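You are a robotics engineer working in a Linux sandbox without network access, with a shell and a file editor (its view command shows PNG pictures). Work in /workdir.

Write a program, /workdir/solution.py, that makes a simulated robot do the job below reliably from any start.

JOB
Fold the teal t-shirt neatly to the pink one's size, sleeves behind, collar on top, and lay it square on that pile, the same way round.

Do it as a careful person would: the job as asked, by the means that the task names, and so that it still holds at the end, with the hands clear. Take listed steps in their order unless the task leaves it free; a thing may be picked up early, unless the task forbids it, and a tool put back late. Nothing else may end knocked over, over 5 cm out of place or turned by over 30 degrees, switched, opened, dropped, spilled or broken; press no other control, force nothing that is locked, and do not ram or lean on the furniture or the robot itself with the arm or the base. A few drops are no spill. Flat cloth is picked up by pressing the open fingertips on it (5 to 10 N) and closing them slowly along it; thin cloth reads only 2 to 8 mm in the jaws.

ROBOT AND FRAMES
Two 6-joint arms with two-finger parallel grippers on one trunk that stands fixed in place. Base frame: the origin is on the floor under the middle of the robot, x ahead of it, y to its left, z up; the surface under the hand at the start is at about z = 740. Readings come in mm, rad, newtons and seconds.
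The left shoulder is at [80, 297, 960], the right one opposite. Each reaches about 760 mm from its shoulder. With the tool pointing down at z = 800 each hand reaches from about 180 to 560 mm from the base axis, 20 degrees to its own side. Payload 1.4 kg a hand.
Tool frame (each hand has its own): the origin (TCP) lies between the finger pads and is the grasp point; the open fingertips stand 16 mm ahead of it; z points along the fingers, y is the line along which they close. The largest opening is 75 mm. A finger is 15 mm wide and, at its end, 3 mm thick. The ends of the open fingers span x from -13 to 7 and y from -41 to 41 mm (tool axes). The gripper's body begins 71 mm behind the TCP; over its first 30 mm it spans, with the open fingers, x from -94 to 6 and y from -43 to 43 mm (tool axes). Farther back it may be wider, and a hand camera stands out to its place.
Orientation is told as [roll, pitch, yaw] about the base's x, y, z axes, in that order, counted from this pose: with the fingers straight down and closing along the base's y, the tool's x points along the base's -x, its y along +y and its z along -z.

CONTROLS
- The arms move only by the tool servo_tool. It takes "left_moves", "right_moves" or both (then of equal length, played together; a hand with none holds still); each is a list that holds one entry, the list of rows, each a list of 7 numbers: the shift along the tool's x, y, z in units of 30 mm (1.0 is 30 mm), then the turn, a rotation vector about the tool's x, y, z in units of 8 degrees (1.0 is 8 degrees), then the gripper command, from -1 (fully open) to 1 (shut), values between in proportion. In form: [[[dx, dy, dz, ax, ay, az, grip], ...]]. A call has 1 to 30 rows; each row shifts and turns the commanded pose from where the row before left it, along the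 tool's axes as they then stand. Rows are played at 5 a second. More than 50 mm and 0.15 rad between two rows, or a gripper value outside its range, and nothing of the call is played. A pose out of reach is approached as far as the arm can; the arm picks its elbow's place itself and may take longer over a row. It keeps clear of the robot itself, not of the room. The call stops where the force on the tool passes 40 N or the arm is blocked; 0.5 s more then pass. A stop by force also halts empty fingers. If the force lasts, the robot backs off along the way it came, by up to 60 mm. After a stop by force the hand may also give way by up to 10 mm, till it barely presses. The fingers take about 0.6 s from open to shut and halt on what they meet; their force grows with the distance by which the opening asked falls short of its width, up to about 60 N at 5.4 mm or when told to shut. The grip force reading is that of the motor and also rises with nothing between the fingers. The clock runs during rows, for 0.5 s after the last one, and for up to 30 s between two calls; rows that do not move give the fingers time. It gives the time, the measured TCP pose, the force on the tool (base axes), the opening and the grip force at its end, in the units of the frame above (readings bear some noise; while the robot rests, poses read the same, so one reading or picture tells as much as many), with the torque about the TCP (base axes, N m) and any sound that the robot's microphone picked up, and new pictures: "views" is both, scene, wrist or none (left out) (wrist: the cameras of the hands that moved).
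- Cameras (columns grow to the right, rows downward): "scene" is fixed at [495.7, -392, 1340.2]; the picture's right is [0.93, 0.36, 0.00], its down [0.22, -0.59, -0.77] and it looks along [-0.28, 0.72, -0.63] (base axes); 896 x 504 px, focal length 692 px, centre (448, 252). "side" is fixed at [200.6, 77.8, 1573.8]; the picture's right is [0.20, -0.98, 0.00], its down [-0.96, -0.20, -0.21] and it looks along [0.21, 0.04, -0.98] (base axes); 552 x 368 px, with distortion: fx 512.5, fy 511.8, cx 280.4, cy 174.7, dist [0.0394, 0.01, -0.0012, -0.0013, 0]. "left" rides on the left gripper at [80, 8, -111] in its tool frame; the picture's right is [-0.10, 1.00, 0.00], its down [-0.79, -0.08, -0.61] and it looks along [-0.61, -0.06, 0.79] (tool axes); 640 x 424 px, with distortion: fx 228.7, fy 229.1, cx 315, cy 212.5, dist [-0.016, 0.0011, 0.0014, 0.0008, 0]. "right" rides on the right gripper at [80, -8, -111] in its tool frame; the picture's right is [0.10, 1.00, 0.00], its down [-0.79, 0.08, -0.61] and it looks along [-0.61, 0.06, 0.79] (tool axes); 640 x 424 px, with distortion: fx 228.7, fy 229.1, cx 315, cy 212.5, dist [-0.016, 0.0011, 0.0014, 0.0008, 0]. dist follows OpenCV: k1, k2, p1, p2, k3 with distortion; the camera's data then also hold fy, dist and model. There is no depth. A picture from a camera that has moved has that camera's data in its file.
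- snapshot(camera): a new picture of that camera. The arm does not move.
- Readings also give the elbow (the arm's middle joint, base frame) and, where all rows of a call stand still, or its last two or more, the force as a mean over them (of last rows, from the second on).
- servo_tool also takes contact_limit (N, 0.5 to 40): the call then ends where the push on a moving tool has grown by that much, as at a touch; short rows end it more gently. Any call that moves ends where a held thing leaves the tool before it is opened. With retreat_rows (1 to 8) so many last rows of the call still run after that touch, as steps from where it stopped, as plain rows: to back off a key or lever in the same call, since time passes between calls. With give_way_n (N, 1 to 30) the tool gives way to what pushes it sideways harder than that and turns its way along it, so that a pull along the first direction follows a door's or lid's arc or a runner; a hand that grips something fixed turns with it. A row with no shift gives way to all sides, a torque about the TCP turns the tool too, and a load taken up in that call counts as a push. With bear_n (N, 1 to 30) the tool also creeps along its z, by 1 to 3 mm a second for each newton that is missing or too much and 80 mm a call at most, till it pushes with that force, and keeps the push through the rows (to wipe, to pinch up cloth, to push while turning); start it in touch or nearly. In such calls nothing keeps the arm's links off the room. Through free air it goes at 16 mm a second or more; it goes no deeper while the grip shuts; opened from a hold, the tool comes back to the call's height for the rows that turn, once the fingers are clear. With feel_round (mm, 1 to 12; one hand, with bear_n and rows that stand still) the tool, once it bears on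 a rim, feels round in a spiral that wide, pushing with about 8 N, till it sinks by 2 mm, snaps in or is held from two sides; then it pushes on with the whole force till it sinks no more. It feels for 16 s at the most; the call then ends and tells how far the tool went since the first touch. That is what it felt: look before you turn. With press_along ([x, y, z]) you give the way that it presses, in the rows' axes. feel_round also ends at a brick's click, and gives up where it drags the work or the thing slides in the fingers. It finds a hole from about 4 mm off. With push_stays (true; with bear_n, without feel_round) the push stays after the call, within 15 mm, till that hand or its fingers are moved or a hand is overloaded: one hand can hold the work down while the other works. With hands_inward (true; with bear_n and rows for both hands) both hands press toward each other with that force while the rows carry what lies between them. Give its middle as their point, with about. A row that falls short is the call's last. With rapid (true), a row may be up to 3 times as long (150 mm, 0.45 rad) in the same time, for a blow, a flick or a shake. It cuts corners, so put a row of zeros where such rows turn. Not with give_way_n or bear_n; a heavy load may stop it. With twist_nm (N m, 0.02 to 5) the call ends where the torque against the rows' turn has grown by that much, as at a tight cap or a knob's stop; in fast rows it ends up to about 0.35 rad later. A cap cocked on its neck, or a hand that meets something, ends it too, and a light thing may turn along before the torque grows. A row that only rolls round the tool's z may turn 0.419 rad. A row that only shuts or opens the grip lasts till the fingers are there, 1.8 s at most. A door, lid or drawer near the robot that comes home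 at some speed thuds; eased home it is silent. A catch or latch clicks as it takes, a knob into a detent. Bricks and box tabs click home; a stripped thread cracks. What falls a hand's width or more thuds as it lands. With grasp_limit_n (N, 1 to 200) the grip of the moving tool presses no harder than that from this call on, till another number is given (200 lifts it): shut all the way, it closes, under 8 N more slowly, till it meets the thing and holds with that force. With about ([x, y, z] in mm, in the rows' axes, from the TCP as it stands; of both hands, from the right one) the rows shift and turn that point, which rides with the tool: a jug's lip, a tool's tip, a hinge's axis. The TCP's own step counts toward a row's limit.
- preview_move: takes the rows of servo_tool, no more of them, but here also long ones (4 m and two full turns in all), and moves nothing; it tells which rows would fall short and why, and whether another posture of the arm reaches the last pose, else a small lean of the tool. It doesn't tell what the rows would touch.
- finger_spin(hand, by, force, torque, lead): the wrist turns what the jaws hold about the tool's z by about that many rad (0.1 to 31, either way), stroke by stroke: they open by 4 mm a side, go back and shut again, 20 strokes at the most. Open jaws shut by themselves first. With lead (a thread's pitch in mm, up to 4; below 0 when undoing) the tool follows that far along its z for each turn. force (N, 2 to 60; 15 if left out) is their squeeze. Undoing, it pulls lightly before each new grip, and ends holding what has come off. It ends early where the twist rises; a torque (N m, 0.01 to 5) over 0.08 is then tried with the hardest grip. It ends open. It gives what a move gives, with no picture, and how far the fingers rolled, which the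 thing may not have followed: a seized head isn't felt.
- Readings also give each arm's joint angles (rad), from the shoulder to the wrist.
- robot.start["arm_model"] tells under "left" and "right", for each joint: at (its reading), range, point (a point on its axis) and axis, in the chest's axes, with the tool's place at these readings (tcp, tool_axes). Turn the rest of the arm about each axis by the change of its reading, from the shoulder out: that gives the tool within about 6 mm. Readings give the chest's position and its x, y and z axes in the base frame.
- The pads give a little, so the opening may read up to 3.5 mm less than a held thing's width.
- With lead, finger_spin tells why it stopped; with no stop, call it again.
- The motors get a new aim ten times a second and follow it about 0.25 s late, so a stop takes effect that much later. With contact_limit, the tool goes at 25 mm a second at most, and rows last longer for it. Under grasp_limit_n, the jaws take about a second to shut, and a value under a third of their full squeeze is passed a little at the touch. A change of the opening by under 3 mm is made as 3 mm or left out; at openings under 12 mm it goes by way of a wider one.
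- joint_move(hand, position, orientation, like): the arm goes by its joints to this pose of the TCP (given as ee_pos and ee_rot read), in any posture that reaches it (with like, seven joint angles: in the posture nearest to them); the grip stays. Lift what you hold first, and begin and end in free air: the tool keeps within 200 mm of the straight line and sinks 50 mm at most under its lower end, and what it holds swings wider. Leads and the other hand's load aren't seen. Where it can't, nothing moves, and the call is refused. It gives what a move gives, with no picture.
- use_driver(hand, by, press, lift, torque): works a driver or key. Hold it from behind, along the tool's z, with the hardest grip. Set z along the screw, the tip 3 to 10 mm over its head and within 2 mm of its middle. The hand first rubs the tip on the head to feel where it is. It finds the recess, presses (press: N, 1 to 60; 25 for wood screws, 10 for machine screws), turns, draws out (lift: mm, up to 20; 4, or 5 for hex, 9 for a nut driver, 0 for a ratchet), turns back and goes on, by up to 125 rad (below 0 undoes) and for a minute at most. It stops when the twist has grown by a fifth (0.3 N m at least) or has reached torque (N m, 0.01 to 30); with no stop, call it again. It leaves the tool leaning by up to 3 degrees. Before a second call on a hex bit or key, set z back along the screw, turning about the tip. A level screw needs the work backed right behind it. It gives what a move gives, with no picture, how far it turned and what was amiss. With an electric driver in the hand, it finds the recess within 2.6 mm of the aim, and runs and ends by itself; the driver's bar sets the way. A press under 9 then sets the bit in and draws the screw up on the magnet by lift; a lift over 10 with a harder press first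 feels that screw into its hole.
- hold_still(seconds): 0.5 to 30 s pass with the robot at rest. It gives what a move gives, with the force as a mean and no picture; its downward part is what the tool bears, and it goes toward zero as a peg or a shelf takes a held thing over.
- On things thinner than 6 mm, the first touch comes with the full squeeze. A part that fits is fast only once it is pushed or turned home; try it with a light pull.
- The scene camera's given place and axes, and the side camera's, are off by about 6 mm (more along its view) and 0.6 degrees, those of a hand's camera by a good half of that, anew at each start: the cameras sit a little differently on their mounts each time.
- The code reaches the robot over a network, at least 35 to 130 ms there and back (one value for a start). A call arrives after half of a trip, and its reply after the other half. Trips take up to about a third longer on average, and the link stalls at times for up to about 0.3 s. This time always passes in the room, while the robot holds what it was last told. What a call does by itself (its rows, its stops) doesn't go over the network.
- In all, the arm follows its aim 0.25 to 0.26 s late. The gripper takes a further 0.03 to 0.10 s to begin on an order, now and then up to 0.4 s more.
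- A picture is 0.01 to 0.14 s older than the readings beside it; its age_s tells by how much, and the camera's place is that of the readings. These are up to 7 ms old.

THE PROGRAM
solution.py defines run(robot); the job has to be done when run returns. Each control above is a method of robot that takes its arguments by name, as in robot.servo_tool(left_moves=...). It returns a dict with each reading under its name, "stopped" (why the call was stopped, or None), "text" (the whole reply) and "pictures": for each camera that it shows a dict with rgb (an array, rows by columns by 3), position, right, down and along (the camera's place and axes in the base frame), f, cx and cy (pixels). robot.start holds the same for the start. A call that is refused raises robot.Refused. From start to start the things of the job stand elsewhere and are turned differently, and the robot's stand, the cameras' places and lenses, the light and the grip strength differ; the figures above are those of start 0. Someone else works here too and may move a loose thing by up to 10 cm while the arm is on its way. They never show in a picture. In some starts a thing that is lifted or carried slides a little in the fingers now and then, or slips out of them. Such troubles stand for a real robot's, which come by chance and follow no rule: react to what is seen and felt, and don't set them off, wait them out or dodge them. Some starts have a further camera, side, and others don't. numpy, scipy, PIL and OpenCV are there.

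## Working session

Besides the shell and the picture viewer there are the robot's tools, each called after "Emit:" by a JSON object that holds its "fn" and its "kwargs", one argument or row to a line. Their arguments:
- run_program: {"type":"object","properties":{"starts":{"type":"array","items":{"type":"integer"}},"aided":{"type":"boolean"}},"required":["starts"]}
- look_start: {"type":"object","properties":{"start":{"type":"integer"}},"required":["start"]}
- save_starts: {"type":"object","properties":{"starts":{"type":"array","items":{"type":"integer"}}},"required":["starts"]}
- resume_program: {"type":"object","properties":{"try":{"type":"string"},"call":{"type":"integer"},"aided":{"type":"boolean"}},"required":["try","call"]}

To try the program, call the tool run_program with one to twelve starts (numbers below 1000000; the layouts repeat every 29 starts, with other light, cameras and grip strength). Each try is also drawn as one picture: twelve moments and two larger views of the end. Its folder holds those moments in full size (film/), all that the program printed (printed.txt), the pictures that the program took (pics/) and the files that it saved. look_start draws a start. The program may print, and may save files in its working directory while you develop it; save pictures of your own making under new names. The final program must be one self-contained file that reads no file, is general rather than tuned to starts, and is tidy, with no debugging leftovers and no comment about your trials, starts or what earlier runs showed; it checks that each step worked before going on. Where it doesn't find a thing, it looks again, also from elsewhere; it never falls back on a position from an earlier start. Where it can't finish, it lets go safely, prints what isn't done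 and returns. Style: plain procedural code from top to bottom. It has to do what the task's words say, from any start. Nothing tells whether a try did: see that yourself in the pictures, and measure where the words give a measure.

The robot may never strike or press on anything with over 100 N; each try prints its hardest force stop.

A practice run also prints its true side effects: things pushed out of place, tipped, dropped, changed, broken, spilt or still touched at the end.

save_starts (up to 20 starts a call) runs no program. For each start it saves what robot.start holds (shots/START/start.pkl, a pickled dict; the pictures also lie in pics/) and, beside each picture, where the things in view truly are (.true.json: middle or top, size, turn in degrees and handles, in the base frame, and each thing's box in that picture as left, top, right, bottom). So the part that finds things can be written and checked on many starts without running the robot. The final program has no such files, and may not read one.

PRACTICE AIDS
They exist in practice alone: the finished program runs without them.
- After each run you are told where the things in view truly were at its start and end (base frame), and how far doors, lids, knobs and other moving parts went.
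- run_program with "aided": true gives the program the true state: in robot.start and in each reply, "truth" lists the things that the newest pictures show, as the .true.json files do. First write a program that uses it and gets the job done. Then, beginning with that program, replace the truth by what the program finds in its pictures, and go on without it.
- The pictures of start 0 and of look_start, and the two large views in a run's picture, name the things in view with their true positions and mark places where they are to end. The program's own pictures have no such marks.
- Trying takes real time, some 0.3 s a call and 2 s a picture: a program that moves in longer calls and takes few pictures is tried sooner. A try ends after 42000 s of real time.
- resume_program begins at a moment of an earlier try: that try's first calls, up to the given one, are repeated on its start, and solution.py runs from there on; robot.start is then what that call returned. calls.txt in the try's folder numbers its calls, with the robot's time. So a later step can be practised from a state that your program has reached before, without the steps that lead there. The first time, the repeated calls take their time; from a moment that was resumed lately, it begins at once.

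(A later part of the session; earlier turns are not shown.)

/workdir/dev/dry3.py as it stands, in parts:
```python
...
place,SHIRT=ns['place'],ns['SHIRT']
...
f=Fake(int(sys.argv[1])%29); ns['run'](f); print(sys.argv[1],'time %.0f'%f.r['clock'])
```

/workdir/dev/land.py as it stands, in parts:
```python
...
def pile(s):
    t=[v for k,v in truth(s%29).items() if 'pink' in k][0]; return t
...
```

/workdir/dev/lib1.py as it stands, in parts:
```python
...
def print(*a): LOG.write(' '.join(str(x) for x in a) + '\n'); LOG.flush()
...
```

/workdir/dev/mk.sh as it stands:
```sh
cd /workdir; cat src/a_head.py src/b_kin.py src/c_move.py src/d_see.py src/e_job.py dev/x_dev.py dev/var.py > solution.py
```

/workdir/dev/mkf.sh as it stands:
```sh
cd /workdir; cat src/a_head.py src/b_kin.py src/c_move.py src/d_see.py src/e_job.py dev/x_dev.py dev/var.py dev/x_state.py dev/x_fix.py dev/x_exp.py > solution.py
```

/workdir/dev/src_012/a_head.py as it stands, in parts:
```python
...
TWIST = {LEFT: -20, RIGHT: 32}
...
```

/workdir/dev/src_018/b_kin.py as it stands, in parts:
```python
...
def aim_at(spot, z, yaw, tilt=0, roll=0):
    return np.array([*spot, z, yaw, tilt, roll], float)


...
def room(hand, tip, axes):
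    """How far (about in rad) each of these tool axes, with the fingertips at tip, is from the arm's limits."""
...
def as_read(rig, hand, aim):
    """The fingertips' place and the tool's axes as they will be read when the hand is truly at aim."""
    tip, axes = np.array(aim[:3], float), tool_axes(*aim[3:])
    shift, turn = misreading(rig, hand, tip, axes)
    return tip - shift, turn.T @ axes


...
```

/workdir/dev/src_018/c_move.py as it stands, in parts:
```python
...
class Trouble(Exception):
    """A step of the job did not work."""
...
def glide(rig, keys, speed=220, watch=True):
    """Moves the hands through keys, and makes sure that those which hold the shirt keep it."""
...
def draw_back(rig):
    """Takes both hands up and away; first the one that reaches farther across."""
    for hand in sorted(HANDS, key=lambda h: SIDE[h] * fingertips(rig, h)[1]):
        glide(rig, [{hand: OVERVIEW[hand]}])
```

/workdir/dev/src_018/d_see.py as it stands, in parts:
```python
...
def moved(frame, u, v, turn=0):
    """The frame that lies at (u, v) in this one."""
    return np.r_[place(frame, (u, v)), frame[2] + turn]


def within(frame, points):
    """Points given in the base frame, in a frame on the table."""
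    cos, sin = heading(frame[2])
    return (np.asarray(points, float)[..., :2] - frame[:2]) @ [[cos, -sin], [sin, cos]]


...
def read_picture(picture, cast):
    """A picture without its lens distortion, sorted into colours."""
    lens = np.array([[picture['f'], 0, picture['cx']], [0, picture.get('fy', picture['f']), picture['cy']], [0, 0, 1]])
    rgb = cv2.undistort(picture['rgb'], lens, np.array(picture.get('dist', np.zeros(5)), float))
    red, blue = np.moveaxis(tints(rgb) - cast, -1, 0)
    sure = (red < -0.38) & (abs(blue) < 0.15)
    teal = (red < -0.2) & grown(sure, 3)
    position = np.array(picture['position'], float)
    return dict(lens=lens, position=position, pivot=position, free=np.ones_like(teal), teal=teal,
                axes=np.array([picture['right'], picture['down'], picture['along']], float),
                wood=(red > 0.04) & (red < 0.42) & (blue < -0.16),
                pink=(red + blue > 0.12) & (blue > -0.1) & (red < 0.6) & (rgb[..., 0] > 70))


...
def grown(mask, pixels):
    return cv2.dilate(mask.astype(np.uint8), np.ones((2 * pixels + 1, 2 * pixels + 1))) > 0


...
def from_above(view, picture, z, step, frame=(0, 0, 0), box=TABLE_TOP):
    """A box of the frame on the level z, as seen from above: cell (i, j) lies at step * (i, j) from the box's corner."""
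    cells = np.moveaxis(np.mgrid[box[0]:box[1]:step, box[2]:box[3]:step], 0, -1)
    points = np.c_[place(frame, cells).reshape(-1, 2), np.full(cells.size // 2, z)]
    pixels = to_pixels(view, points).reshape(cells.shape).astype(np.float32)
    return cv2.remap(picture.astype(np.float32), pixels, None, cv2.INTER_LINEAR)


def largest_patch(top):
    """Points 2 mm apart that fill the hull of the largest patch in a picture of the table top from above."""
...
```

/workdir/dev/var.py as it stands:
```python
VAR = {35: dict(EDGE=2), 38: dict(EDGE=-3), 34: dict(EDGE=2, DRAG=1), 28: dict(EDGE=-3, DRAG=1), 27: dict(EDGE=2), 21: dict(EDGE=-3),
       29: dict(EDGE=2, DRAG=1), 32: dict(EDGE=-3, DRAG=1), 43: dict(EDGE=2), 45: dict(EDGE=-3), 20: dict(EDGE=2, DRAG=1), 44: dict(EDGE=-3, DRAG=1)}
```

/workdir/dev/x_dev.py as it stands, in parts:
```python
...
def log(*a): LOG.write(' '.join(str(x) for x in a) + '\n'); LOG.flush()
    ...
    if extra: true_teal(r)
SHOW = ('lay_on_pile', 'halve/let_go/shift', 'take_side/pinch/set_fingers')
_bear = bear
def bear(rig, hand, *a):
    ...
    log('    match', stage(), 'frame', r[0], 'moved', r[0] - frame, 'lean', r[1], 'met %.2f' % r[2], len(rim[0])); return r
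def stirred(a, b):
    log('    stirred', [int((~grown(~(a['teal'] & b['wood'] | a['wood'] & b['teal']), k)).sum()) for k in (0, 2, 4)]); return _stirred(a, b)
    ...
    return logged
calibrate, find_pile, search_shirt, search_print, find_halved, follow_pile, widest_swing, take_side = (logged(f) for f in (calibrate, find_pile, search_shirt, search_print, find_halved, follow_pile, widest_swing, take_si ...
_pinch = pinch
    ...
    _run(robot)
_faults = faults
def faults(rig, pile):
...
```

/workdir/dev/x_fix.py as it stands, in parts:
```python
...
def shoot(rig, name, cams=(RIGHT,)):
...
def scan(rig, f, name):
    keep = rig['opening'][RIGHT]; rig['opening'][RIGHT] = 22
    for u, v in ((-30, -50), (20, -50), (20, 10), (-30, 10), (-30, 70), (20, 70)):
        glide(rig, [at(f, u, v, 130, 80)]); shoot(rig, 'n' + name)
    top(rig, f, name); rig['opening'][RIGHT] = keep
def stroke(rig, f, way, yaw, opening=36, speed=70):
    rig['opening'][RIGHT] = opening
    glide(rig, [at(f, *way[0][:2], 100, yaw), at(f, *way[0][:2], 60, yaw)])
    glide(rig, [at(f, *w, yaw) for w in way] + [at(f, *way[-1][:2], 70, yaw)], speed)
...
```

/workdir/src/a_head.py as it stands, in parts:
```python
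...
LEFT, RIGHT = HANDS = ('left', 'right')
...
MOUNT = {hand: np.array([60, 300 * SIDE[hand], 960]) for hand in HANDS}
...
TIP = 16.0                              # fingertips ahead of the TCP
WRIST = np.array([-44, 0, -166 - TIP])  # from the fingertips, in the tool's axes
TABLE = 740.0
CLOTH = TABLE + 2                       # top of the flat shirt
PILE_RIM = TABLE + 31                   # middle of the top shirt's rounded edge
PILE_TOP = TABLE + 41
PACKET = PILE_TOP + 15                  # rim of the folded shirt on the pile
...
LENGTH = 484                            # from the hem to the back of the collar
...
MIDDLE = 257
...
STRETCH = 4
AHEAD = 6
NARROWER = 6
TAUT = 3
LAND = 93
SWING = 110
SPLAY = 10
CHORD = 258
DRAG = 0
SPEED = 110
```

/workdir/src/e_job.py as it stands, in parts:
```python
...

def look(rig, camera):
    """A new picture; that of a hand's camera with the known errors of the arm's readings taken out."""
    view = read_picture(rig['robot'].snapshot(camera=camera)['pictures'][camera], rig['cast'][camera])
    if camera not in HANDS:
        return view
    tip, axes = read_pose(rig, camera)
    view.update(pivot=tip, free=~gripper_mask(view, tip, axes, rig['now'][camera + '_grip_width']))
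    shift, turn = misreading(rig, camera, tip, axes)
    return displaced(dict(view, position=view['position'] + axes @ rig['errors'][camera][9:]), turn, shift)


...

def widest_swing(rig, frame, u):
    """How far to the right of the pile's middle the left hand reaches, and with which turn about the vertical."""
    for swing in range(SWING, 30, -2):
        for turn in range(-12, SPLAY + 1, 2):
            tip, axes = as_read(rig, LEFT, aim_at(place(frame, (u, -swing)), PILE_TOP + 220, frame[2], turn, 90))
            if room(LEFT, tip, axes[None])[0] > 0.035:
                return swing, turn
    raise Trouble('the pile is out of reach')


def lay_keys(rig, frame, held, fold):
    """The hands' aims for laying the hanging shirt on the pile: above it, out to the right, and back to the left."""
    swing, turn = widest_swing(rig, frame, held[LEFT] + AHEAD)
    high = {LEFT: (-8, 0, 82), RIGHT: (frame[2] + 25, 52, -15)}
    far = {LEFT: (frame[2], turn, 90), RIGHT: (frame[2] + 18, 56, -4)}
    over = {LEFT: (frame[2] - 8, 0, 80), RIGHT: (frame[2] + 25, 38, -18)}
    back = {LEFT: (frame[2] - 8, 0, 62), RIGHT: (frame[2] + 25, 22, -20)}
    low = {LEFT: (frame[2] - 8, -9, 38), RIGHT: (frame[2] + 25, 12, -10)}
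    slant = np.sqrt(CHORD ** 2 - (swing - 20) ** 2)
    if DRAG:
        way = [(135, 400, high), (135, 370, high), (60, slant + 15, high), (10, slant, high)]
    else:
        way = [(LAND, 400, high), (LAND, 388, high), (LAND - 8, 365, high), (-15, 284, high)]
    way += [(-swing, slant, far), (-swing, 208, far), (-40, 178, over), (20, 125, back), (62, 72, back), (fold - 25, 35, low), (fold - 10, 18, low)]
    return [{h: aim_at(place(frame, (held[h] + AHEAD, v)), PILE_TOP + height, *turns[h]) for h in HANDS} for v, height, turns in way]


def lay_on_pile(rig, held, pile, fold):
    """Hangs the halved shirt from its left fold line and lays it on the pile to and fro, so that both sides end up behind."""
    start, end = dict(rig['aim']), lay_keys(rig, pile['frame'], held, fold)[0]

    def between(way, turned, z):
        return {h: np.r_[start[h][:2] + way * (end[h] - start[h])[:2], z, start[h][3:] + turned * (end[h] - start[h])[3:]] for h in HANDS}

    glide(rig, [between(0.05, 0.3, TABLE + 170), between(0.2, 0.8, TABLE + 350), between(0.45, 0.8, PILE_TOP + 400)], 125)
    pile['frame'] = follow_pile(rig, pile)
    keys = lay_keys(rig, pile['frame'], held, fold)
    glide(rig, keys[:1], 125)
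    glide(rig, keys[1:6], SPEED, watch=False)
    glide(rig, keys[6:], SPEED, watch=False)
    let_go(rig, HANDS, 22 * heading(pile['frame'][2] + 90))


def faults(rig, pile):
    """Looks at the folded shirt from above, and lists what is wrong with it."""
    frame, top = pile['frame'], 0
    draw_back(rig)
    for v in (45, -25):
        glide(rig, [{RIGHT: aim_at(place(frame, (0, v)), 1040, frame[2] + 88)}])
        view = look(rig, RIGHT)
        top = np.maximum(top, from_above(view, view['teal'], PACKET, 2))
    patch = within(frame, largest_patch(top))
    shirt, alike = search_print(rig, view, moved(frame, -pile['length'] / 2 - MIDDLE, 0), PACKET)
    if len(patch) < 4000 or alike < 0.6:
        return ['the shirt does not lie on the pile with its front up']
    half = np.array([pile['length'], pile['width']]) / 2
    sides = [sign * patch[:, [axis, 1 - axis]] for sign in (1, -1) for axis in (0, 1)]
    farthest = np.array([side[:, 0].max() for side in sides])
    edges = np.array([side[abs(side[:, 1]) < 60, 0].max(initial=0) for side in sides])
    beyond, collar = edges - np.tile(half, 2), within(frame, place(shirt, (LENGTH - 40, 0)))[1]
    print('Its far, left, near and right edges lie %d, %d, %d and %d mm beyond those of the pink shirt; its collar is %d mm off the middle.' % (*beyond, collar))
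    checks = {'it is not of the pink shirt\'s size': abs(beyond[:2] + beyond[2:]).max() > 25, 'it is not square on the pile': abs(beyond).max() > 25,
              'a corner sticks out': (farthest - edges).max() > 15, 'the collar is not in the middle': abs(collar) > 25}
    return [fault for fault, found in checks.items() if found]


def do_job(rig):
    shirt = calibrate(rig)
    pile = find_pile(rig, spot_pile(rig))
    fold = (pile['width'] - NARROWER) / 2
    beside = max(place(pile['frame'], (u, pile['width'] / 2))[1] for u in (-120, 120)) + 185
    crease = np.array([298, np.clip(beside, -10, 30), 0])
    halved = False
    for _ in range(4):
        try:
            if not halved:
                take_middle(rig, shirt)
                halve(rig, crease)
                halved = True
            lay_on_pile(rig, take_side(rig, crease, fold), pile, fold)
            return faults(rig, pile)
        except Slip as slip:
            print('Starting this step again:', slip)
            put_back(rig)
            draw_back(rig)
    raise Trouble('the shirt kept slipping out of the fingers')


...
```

View /tmp/a.png

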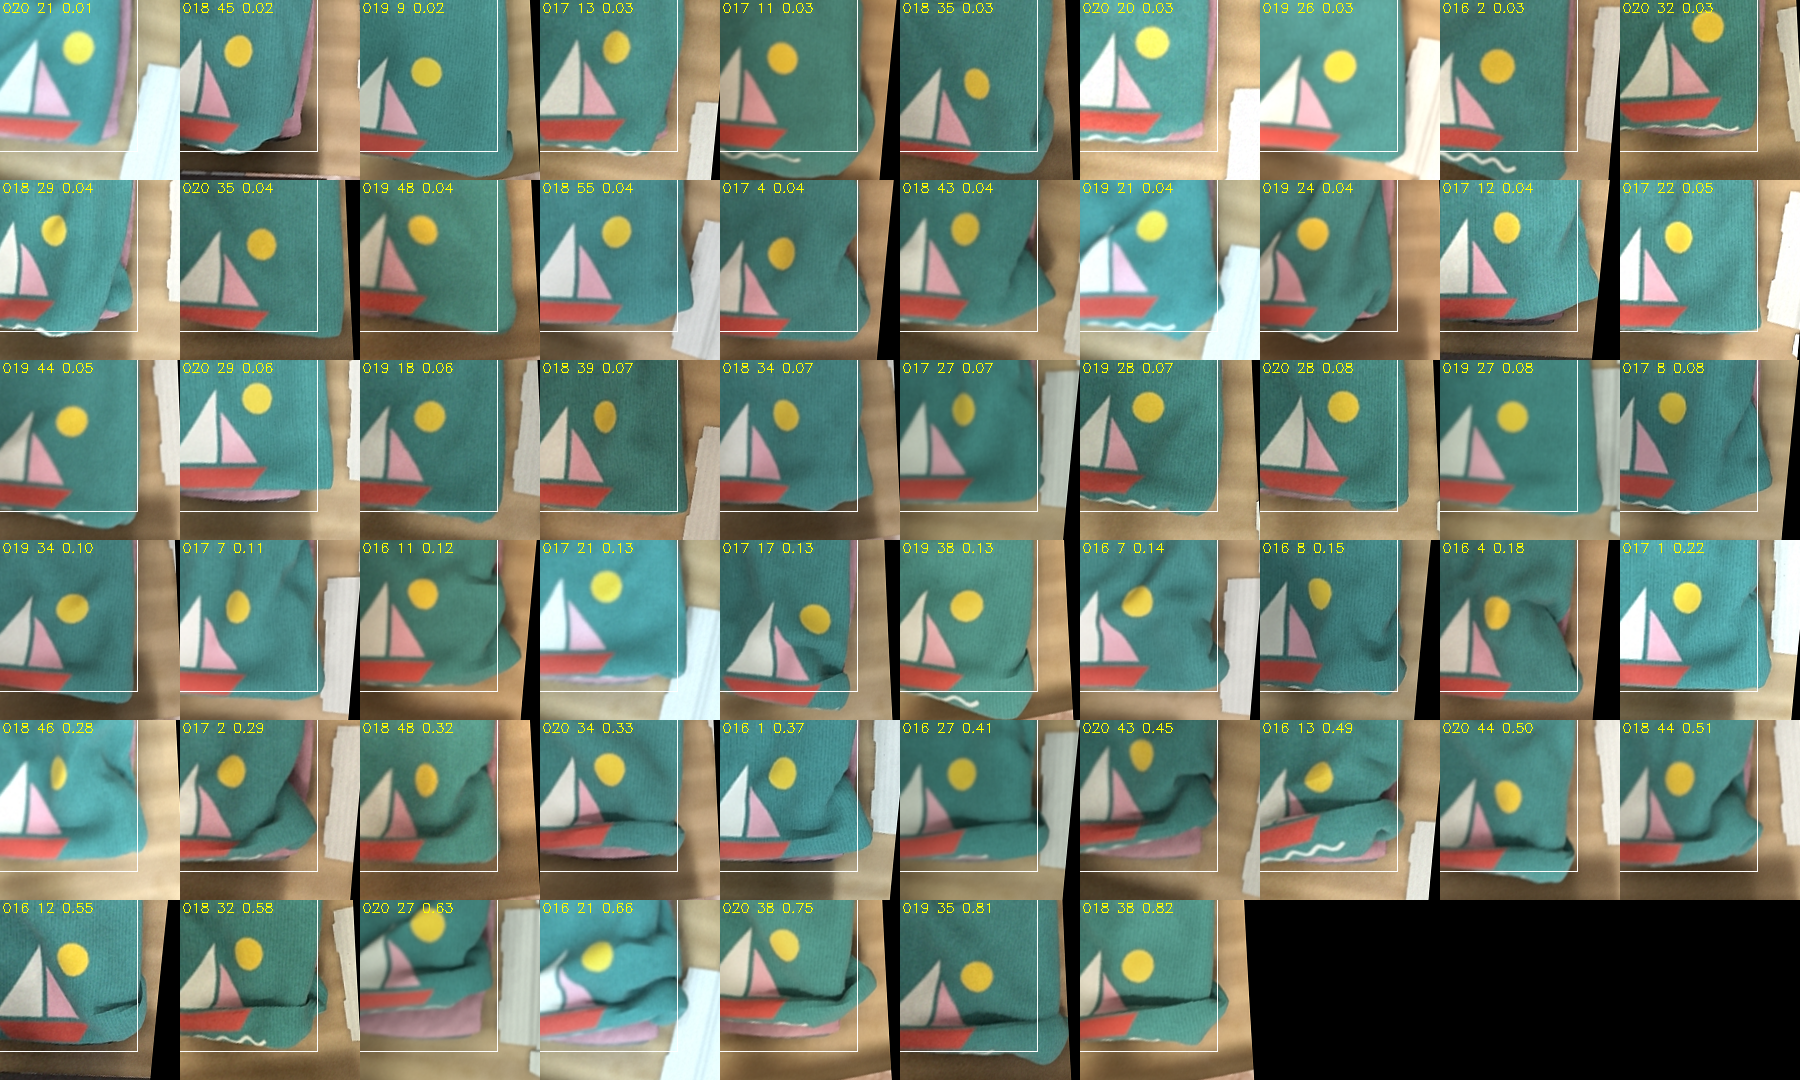

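```bash
cd /workdir; cp -r src dev/src_020; python3 - <<'E'
import re
def sub(f,a,b):
    s=open(f).read(); assert a in s,(f,a); open(f,'w').write(s.replace(a,b))
sub('src/a_head.py',"DRAG = 0\n","TWIST = 0\nFURROW = 0.16\n")
sub('src/a_head.py',"LAND = 93\n","")
sub('src/a_head.py',"AHEAD = 6\n","AHEAD = -2\n")
sub('src/a_head.py',"TABLE = 740.0\n","CAMERA = np.array([80, 0, -111 - TIP])  # likewise\nTABLE = 740.0\n")
sub('src/d_see.py',"free=np.ones_like(teal), teal=teal,","free=np.ones_like(teal), teal=teal, shade=np.log(cv2.GaussianBlur(rgb[..., 1], (0, 0), 1.0) + 6.0),")
sub('src/d_see.py',"def stirred(",'''def furrow(view, frame):
    """How dark a line of shade runs across the near right quarter of the folded shirt, as a pleat there casts it."""
    teal, shade = (from_above(view, view[layer], PACKET, 1, frame, (-145, 0, -120, -30)) for layer in ('teal', 'shade'))
    dips = cv2.morphologyEx(cv2.blur(shade * (teal > 0.99), (9, 1)), cv2.MORPH_BLACKHAT, np.ones((25, 1)))
    return np.percentile((dips * ~grown(teal < 0.99, 5))[20:125, 10:80].max(0), 65)


def stirred(''')
s=open('src/e_job.py').read()
a=s.index('def widest_swing'); b=s.index('def lay_on_pile')
s=s[:a]+'''def widest_swing(rig, frame, u):
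    """How far to the right of the pile's middle the left hand reaches with its camera clear of the right shoulder, and how it is turned."""
    for swing in range(SWING, 30, -2):
        for turn in sorted(range(-30, SPLAY + 1, 2), key=lambda turn: abs(turn + 12)):
            tip, axes = as_read(rig, LEFT, aim_at(place(frame, (u, -swing)), PILE_TOP + 220, frame[2], turn, 90))
            if room(LEFT, tip, axes[None])[0] > 0.035 and np.linalg.norm((tip + axes @ CAMERA - MOUNT[RIGHT])[:2]) > 112:
                return swing, turn
    raise Trouble('the pile is out of reach')


def lay_keys(rig, frame, held, fold):
    """The hands' aims for laying the hanging shirt on the pile: down on its left, trailing it to the right, and back in an arc."""
    swing, turn = widest_swing(rig, frame, held[LEFT] + AHEAD)
    away = min(turn + 12, 0)
    high = {LEFT: (-8, away, 82), RIGHT: (frame[2] + 25, 52, -15)}
    far = {LEFT: (frame[2], turn, 90), RIGHT: (frame[2] + 18, 56, -4)}
    over = {LEFT: (frame[2] - 8, away, 80), RIGHT: (frame[2] + 25 - 0.5 * TWIST, 38, -18 - 0.4 * TWIST)}
    back = {LEFT: (frame[2] - 8, away / 2, 62), RIGHT: (frame[2] + 25 - TWIST, 22, -20 - 0.5 * TWIST)}
    low = {LEFT: (frame[2] - 8, -9, 38), RIGHT: (frame[2] + 25 - TWIST, 12 - 0.3 * TWIST, -10 - 0.6 * TWIST)}
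    slant = np.sqrt(CHORD ** 2 - (swing - 20) ** 2)
    way = [(135, 400, high), (135, 370, high), (60, slant + 15, high), (10, slant, high), (-swing, slant, far), (-swing, 208, far),
           (-40, 178, over), (20, 125, back), (62, 72, back), (fold - 25, 35, low), (fold - 10, 18, low)]
    return [{h: aim_at(place(frame, (held[h] + AHEAD, v)), PILE_TOP + height, *turns[h]) for h in HANDS} for v, height, turns in way]


'''+s[b:]
a=s.index('def faults'); b=s.index('def do_job')
s=s[:a]+'''def over_pile(rig, frame, way, yaw):
    """The right hand's aims for a way over the pile, each point of which is (u, v, height)."""
    return [{RIGHT: aim_at(place(frame, (u, v)), PILE_TOP + height, frame[2] + yaw)} for u, v, height in way]


def look_down(rig, frame, v):
    glide(rig, over_pile(rig, frame, [(0, v, 260)], 88))
    return look(rig, RIGHT)


def pat(rig, frame, spots, yaw):
    glide(rig, over_pile(rig, frame, [(*spots[0], 100)], yaw))
    glide(rig, over_pile(rig, frame, [(*spot, height) for spot in spots for height in (62, 2, 3, 62)], yaw), 130)


def smooth(rig, frame):
    """Strokes out a pleat where the folds cross, with the fingertips only brushing the cloth, and pats both side folds flat."""
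    draw_back(rig)
    for height in (32, 27, 24):
        if furrow(look_down(rig, frame, -25), frame) < FURROW:
            break
        rig['opening'][RIGHT] = 32
        glide(rig, over_pile(rig, frame, [(-25, -84, 100), (-25, -84, 60)], 30))
        glide(rig, over_pile(rig, frame, [(-28, -84, height + 5), (-85, -85, height), (-125, -88, height - 4), (-125, -88, 70)], 30), 70)
        pat(rig, frame, [(-98, -83)], 30)
    rig['opening'][RIGHT] = 56
    pat(rig, frame, [(-70, -85), (25, -85), (45, 80), (-55, 80)], 75)


def faults(rig, pile):
    """Looks at the folded shirt from above, and lists what is wrong with it."""
    frame, top = pile['frame'], 0
    rig['opening'][RIGHT] = 22
    for v in (45, -25):
        view = look_down(rig, frame, v)
        top = np.maximum(top, from_above(view, view['teal'], PACKET, 2))
    patch = within(frame, largest_patch(top))
    shirt, alike = search_print(rig, view, moved(frame, -pile['length'] / 2 - MIDDLE, 0), PACKET)
    if len(patch) < 4000 or alike < 0.6:
        return ['the shirt does not lie on the pile with its front up']
    half = np.array([pile['length'], pile['width']]) / 2
    sides = [sign * patch[:, [axis, 1 - axis]] for sign in (1, -1) for axis in (0, 1)]
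    farthest = np.array([side[:, 0].max() for side in sides])
    edges = np.array([side[abs(side[:, 1]) < 60, 0].max(initial=0) for side in sides])
    beyond, collar = edges - np.tile(half, 2), within(frame, place(shirt, (LENGTH - 40, 0)))[1]
    print('Its far, left, near and right edges lie %d, %d, %d and %d mm beyond those of the pink shirt; its collar is %d mm off the middle.' % (*beyond, collar))
    checks = {'it is not of the pink shirt\\'s size': abs(beyond[:2] + beyond[2:]).max() > 25, 'it is not square on the pile': abs(beyond).max() > 25,
              'a corner sticks out': (farthest - edges).max() > 15, 'the collar is not in the middle': abs(collar) > 25,
              'it has a pleat': furrow(view, frame) > FURROW}
    return [fault for fault, found in checks.items() if found]


'''+s[b:]
s=s.replace("            return faults(rig, pile)\n","            smooth(rig, pile['frame'])\n            return faults(rig, pile)\n")
open('src/e_job.py','w').write(s)
s=open('dev/x_dev.py').read()
a=s.index('_faults = faults')
x=open('dev/x_fix.py').read()
s=s[:a]+x[x.index('K = [0]'):x.index('def stroke')]+'''_faults, _look_down = faults, look_down
furrow = (lambda f: lambda *a: (lambda r: (log('  = furrow %.2f' % r), r)[1])(f(*a)))(furrow)
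def look_down(rig, frame, v):
    r = _look_down(rig, frame, v)
    if v < 0 and not os.environ.get('DRY'): shoot(rig, 'look', (RIGHT, 'scene'))
    return r
def faults(rig, pile):
    r = _faults(rig, pile)
    if not os.environ.get('DRY') and SCAN: scan(rig, pile['frame'], 'end')
    return r
SCAN = 1
'''
s=s.replace("SHOW = ('lay_on_pile', 'halve/let_go/shift', 'take_side/pinch/set_fingers')","SHOW = ('lay_on_pile',)")
a=s.index('_bear = bear'); b=s.index('def look(rig')
s=s[:a]+s[b:]
open('dev/x_dev.py','w').write(s)
open('dev/var.py','w').write("VAR = {s: dict(TWIST=20) for s in (45, 38, 27, 12, 44, 17)}\n")
E
bash dev/mk.sh; cd /tmp/dry/a; (for s in 45 12 0 1 22 19 26 13 20 25 27 38 44 17 34 43 24 7; do python3 /workdir/dev/dry3.py $s 2>&1 | grep '<<<\|Not\|Error\|time' | cut -c1-150; grep widest log.txt | tail -1; done)
```

```text
45 lay_on_pile                  rows 16 gap 48@0 margin {'l': 0.28, 'r': 0.65} body {'l': -6, 'r': 99} wall 133 lean {'l': 39, 'r': 23} <<<
45 lay_on_pile/let_go/set_fingers rows 2 gap 58@0 margin {'l': 0.93, 'r': 0.88} body {'l': -5, 'r': 99} wall 118 lean {'l': 39, 'r': 23} <<<
45 lay_on_pile/let_go/shift     rows 5 gap 57@4 margin {'l': 0.93, 'r': 0.66} body {'l': -5, 'r': 99} wall 157 lean {'l': 39, 'r': 23} <<<
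45 time 147
  = widest_swing (98, -18) 
12 lay_on_pile                  rows 16 gap 51@0 margin {'l': 0.42, 'r': 0.71} body {'l': -8, 'r': 99} wall 143 lean {'l': 39, 'r': 23} <<<
12 lay_on_pile/let_go/set_fingers rows 2 gap 57@0 margin {'l': 0.93, 'r': 0.91} body {'l': -7, 'r': 99} wall 128 lean {'l': 39, 'r': 23} <<<
12 lay_on_pile/let_go/shift     rows 5 gap 56@4 margin {'l': 0.92, 'r': 0.68} body {'l': -7, 'r': 99} wall 169 lean {'l': 39, 'r': 23} <<<
12 time 148
  = widest_swing (110, -18) 
0 time 146
  = widest_swing (94, -12) 
1 time 147
  = widest_swing (66, -16) 
22 time 148
  = widest_swing (84, -14) 
19 time 146
  = widest_swing (110, -12) 
26 lay_on_pile                  rows 19 gap 19@14 margin {'l': 0.05, 'r': 0.3} body {'l': 43, 'r': 99} wall 254 lean {'l': 90, 'r': 56} <<<
26 lay_on_pile                  rows 16 gap 22@1 margin {'l': 0.2, 'r': 0.31} body {'l': 21, 'r': 99} wall 113 lean {'l': 39, 'r': 16} <<<
26 time 148
  = widest_swing (98, 8) 
13 time 148
  = widest_swing (90, 10) 
20 time 147
  = widest_swing (76, 10) 
25 time 147
  = widest_swing (92, 10) 
27 time 148
  = widest_swing (102, 10) 
38 time 147
  = widest_swing (110, -6) 
44 time 147
  = widest_swing (110, -12) 
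17 time 146
  = widest_swing (110, 8) 
34 time 147
  = widest_swing (110, -6) 
43 time 147
  = widest_swing (110, -4) 
24 time 146
  = widest_swing (110, -12) 
7 time 147
  = widest_swing (92, 10) 
```

```bash
cd /workdir; cat > /tmp/k.py <<'E'
import numpy as np, sys
k={}
for f in ('base','kin','clear'): exec(open(f'/workdir/dev/{f}.py').read(),k)
ns={}; exec(''.join(open(f'/workdir/src/{f}.py').read() for f in ('a_head','b_kin','c_move','d_see','e_job')),ns)
rig=dict(errors={h:np.zeros(12) for h in ('left','right')}); N='upper fore wrist b40 b65 stem bodyfar bodynear cam stalk tip mid'.split()
for f in [(360,-336,14),(355,-345,14),(310,-289,0),(305,-322,0),(320,-352,0),(335,-330,9),(335,-276,-10),(396,-340,12),(500,-288,6),(441,-345,4)]:
  for tw in (0,20):
    ns['TWIST']=tw; keys=ns['lay_keys'](rig,np.array(f,float),dict(left=-112,right=84),104); o=[]
    for key in keys:
        P={}
        for h in key:
            tip,R=ns['as_read'](rig,h,key[h]); R=ns['posture'](h,tip,R,R); P[h]=(tip-16*R[:,2],R)
        a,G=k['_frames']('left',*P['left']); b,_=k['_frames']('right',*P['right']); D=np.linalg.norm(a[:,None]-b[None],axis=2)-k['_RA'][G][:,None]-k['_RA'][G][None]; i,j=np.unravel_index(D.argmin(),D.shape)
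        d=np.stack([a[:,0]-181.4,a[:,2]-865],-1); box=np.linalg.norm(np.maximum(d,0),axis=-1)+np.minimum(d.max(-1),0)-k['_RP'][G]; box[G<2]=99
        bg=k['body_gap']('left',*P['left'])
        o.append(('%.0f'%D.min()+(':%s-%s'%(N[G[i]],N[G[j]]) if D.min()<36 else ''))+(' [%.0f %s %.0f]'%(box.min(),N[G[box.argmin()]],bg) if bg<8 else ''))
    print(f,tw,ns['widest_swing'](rig,np.array(f,float),-114),' | '.join(o))
E
python3 /tmp/k.py
```

```text
(360, -336, 14) 0 (98, 8) 60 | 60 | 60 | 60 | 34:cam-upper | 33:cam-upper | 23:cam-upper | 38 | 75 | 56 | 56
(360, -336, 14) 20 (98, 8) 60 | 60 | 60 | 60 | 34:cam-upper | 33:cam-upper | 24:cam-upper | 41 | 76 | 62 | 62
(355, -345, 14) 0 (92, 10) 60 | 60 | 60 | 60 | 34:stalk-upper | 32:cam-upper | 16:cam-upper | 30:cam-upper | 66 | 56 | 56
(355, -345, 14) 20 (92, 10) 60 | 60 | 60 | 60 | 34:stalk-upper | 32:cam-upper | 17:cam-upper | 32:cam-upper | 67 | 62 | 62
(310, -289, 0) 0 (110, -20) 72 | 72 | 72 | 72 | 49 | 49 | 65 | 79 | 85 [-12 tip -12] | 48 [-12 tip -12] | 47 [-12 tip -12]
(310, -289, 0) 20 (110, -20) 72 | 72 | 72 | 72 | 49 | 49 | 65 | 80 | 87 [-12 tip -12] | 62 [-12 tip -12] | 62 [-12 tip -12]
(305, -322, 0) 0 (82, -22) 68 | 68 | 68 | 68 | 50 | 46 | 61 | 68 | 83 [-17 tip -17] | 50 [-17 tip -17] | 49 [-17 tip -17]
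(305, -322, 0) 20 (82, -22) 68 | 68 | 68 | 68 | 50 | 46 | 62 | 69 | 86 [-17 tip -17] | 62 [-17 tip -17] | 62 [-17 tip -17]
(320, -352, 0) 0 (58, -18) 75 | 75 | 75 | 75 | 30:cam-upper | 47 | 44 | 65 | 87 [-3 tip -3] | 50 [-2 tip -2] | 49 [-2 tip -2]
(320, -352, 0) 20 (58, -18) 75 | 75 | 75 | 75 | 30:cam-upper | 47 | 44 | 67 | 89 [-3 tip -3] | 62 [-2 tip -2] | 62 [-2 tip -2]
(335, -330, 9) 0 (76, -18) 59 | 59 | 59 | 59 | 24:cam-upper | 45 | 39 | 55 | 87 [2 tip 2] | 56 [1 tip 1] | 56 [-1 tip -1]
(335, -330, 9) 20 (76, -18) 59 | 59 | 59 | 59 | 24:cam-upper | 45 | 40 | 56 | 89 [2 tip 2] | 62 [1 tip 1] | 62 [-1 tip -1]
(335, -276, -10) 0 (110, -12) 94 | 94 | 94 | 94 | 63 | 63 | 87 | 92 | 92 | 35:b65-bodynear | 34:b65-bodynear
(335, -276, -10) 20 (110, -12) 94 | 94 | 94 | 94 | 63 | 63 | 88 | 95 | 95 | 53 | 52
(396, -340, 12) 0 (86, 10) 64 | 64 | 64 | 64 | 42 | 48 | 51 | 59 | 92 | 56 | 56
(396, -340, 12) 20 (86, 10) 64 | 64 | 64 | 64 | 42 | 48 | 53 | 64 | 95 | 62 | 62
(500, -288, 6) 0 (92, 10) 71 | 73 | 75 | 75 | 73 | 73 | 97 | 83 | 92 | 52 | 45
(500, -288, 6) 20 (92, 10) 71 | 73 | 75 | 75 | 73 | 73 | 93 | 95 | 95 | 68 | 60
(441, -345, 4) 0 (72, 10) 79 | 79 | 79 | 79 | 68 | 73 | 79 | 92 | 92 | 58 | 52
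(441, -345, 4) 20 (72, 10) 79 | 79 | 79 | 79 | 68 | 73 | 83 | 95 | 95 | 71 | 67
```

```bash
cd /workdir; python3 - <<'E'
s=open('src/e_job.py').read()
a=s.index('def widest_swing'); b=s.index('def lay_on_pile')
s=s[:a]+'''def across(rig, aim):
    """The left hand's aim, tilted till it is within reach with the camera clear of the right shoulder; or None."""
    for tilt in sorted(range(-18, 23, 2), key=abs):
        tip, axes = as_read(rig, LEFT, aim + aim_at((0, 0), 0, 0, tilt))
        if room(LEFT, tip, axes[None])[0] > 0.035 and np.linalg.norm((tip + axes @ CAMERA - MOUNT[RIGHT])[:2]) > 116:
            return aim + aim_at((0, 0), 0, 0, tilt)


def lay_keys(rig, frame, held, fold):
    """The hands' aims for laying the hanging shirt on the pile: down on its left, trailing it to the right, and back in an arc."""
    def key(v, height, turns):
        return {h: aim_at(place(frame, (held[h] + AHEAD, v)), PILE_TOP + height, *turns[h]) for h in HANDS}

    high = {LEFT: (-8, 0, 82), RIGHT: (frame[2] + 25, 52, -15)}
    far = {LEFT: (frame[2], -12, 90), RIGHT: (frame[2] + 18, 56, -4)}
    over = {LEFT: (frame[2] - 8, 0, 80), RIGHT: (frame[2] + 25 - 0.5 * TWIST, 38, -18 - 0.4 * TWIST)}
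    back = {LEFT: (frame[2] - 8, 0, 62), RIGHT: (frame[2] + 25 - TWIST, 22, -20 - 0.5 * TWIST)}
    low = {LEFT: (frame[2] - 8, -9, 38), RIGHT: (frame[2] + 25 - TWIST, 12 - 0.3 * TWIST, -10 - 0.6 * TWIST)}
    for swing in range(SWING, 20, -2):
        slant = np.sqrt(CHORD ** 2 - (swing - 20) ** 2)
        middle = [key(10, slant, high), key(-swing, slant, far), key(-swing, 208, far), key(min(-swing / 3, 45 - swing), 180, over), key(20, 125, back)]
        middle = [{**aims, LEFT: across(rig, aims[LEFT])} for aims in middle]
        if all(aims[LEFT] is not None for aims in middle):
            return [key(135, 400, high), key(135, 370, high), key(60, slant + 15, high), *middle,
                    key(62, 72, back), key(fold - 25, 35, low), key(fold - 10, 18, low)]
    raise Trouble('the pile is out of reach')


'''+s[b:]
s=s.replace("key(min(-swing / 3, 45 - swing), 180, over)","key(-0.36 * swing, 180, over)")
open('src/e_job.py','w').write(s)
s=open('dev/x_dev.py').read().replace("widest_swing, ","")
s+='''_lay_keys = lay_keys
def lay_keys(rig, frame, *a):
    r = _lay_keys(rig, frame, *a); log('  = widest_swing', within(frame, r[4][LEFT])[1].round(), [k[LEFT][4] for k in r[3:8]]); return r
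'''
open('dev/x_dev.py','w').write(s)
E
sed -i "s/ns\['widest_swing'\](rig,np.array(f,float),-114)/round(ns['within'](np.array(f,float),keys[4]['left'])[1]),[int(x['left'][4]) for x in keys[3:8]]/; s/for tw in (0,20)/for tw in (20,)/" /tmp/k.py; python3 /tmp/k.py; sed -i '/^SPLAY/d' src/a_head.py; bash dev/mk.sh; cd /tmp/dry/a; (for s in 45 0 1 22 26 13 20 27 ; do python3 /workdir/dev/dry3.py $s 2>&1 | grep '<<<\|Not\|Error\|time' | cut -c1-150; grep widest log.txt | tail -1; done)
```

```text
(360, -336, 14) 20 -76 [0, -8, -10, -4, -4] 60 | 60 | 60 | 60 | 35:cam-upper | 43 | 36 | 50 | 76 | 62 | 62
(355, -345, 14) 20 -58 [0, -14, -14, -8, -6] 60 | 60 | 60 | 60 | 41 | 44 | 40 | 45 | 67 | 62 | 62
(310, -289, 0) 20 -110 [0, -22, -22, 0, 0] 86 | 86 | 86 | 82 | 46 | 46 | 63 | 79 | 95 [-13 tip -13] | 62 [-12 tip -12] | 62 [-12 tip -12]
(305, -322, 0) 20 -74 [0, -22, -22, -4, 0] 86 | 86 | 86 | 71 | 46 | 46 | 60 | 67 | 95 [-18 tip -18] | 62 [-17 tip -17] | 62 [-17 tip -17]
(320, -352, 0) 20 -54 [0, -18, -18, -6, 0] 86 | 86 | 86 | 67 | 53 | 49 | 57 | 61 | 95 [-3 tip -3] | 62 [-2 tip -2] | 62 [-2 tip -2]
(335, -330, 9) 20 -72 [0, -18, -18, -8, -2] 70 | 70 | 70 | 70 | 46 | 45 | 51 | 54 | 92 [1 tip 1] | 62 [1 tip 1] | 62 [-1 tip -1]
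(335, -276, -10) 20 -110 [0, -12, -12, 0, 0] 94 | 94 | 94 | 94 | 63 | 63 | 88 | 95 | 95 | 53 | 52
(396, -340, 12) 20 -82 [0, 10, 4, 0, 0] 64 | 64 | 64 | 64 | 39 | 51 | 54 | 64 | 95 | 62 | 62
(500, -288, 6) 20 -90 [0, 10, 8, 0, 0] 71 | 73 | 75 | 75 | 73 | 73 | 93 | 95 | 95 | 68 | 60
(441, -345, 4) 20 -68 [0, 10, 8, 0, 0] 79 | 79 | 79 | 79 | 68 | 73 | 93 | 95 | 95 | 71 | 67
45 lay_on_pile                  rows 16 gap 53@0 margin {'l': 0.33, 'r': 0.66} body {'l': -7, 'r': 99} wall 135 lean {'l': 39, 'r': 23} <<<
45 lay_on_pile/let_go/set_fingers rows 2 gap 58@0 margin {'l': 0.93, 'r': 0.88} body {'l': -5, 'r': 99} wall 118 lean {'l': 39, 'r': 23} <<<
45 lay_on_pile/let_go/shift     rows 5 gap 57@4 margin {'l': 0.93, 'r': 0.66} body {'l': -5, 'r': 99} wall 157 lean {'l': 39, 'r': 23} <<<
45 time 147
  = widest_swing -92.0 [np.float64(0.0), np.float64(-20.0), np.float64(-20.0), np.float64(0.0), np.float64(0.0)]
0 time 146
  = widest_swing -92.0 [np.float64(0.0), np.float64(-12.0), np.float64(-12.0), np.float64(0.0), np.float64(0.0)]
1 time 147
  = widest_swing -62.0 [np.float64(0.0), np.float64(-16.0), np.float64(-16.0), np.float64(-2.0), np.float64(0.0)]
22 time 148
  = widest_swing -76.0 [np.float64(0.0), np.float64(-16.0), np.float64(-16.0), np.float64(-6.0), np.float64(0.0)]
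26 lay_on_pile                  rows 18 gap 21@13 margin {'l': 0.04, 'r': 0.3} body {'l': 42, 'r': 99} wall 254 lean {'l': 90, 'r': 56} <<<
26 time 148
  = widest_swing -96.0 [np.float64(0.0), np.float64(10.0), np.float64(4.0), np.float64(-2.0), np.float64(-2.0)]
13 time 148
  = widest_swing -88.0 [np.float64(0.0), np.float64(10.0), np.float64(8.0), np.float64(0.0), np.float64(0.0)]
20 time 147
  = widest_swing -72.0 [np.float64(0.0), np.float64(10.0), np.float64(8.0), np.float64(0.0), np.float64(0.0)]
27 time 147
  = widest_swing -98.0 [np.float64(0.0), np.float64(10.0), np.float64(8.0), np.float64(0.0), np.float64(0.0)]
```

```bash
cd /workdir; ls; ls src dev; wc -l src/*; cat dev/var.py; cat dev/mk.sh
```

```text
dev
pics
runs
runs_bad
shots
solution.py
src
start0
summ.py
dev:
base.py
clear.py
coll.py
collfit.py
collfit2.py
dry.py
dry2.py
dry3.py
e1.py
e2.py
e3.py
e4.py
e5.py
fin.py
fx.py
half.py
hang.py
hm.py
j1.py
j3.py
j4.py
jd.pkl
kin.py
land.py
lib1.py
mid.py
mk.sh
mkf.sh
mkm.sh
mkstate.py
mont.py
multi.py
off.py
pin.py
pt.py
s1.py
solution_018.py
src_010
src_011
src_012
src_013
src_014
src_016
src_017
src_017b
src_018
src_020
t1.py
t10.py
t2.py
t3.py
t4.py
t5.py
t6.py
t7.py
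t8.py
t9.py
top.py
topp.py
topv.py
trk.py
var.py
vis.py
x_cal.py
x_dev.py
x_exp.py
x_fix.py
x_lib.py
x_multi.py
x_state.py

src:
a_head.py
b_kin.py
c_move.py
d_see.py
e_job.py
   61 src/a_head.py
  146 src/b_kin.py
   93 src/c_move.py
  219 src/d_see.py
  344 src/e_job.py
  863 total
VAR = {s: dict(TWIST=20) for s in (45, 38, 27, 12, 44, 17)}
cd /workdir; cat src/a_head.py src/b_kin.py src/c_move.py src/d_see.py src/e_job.py dev/x_dev.py dev/var.py > solution.py
```

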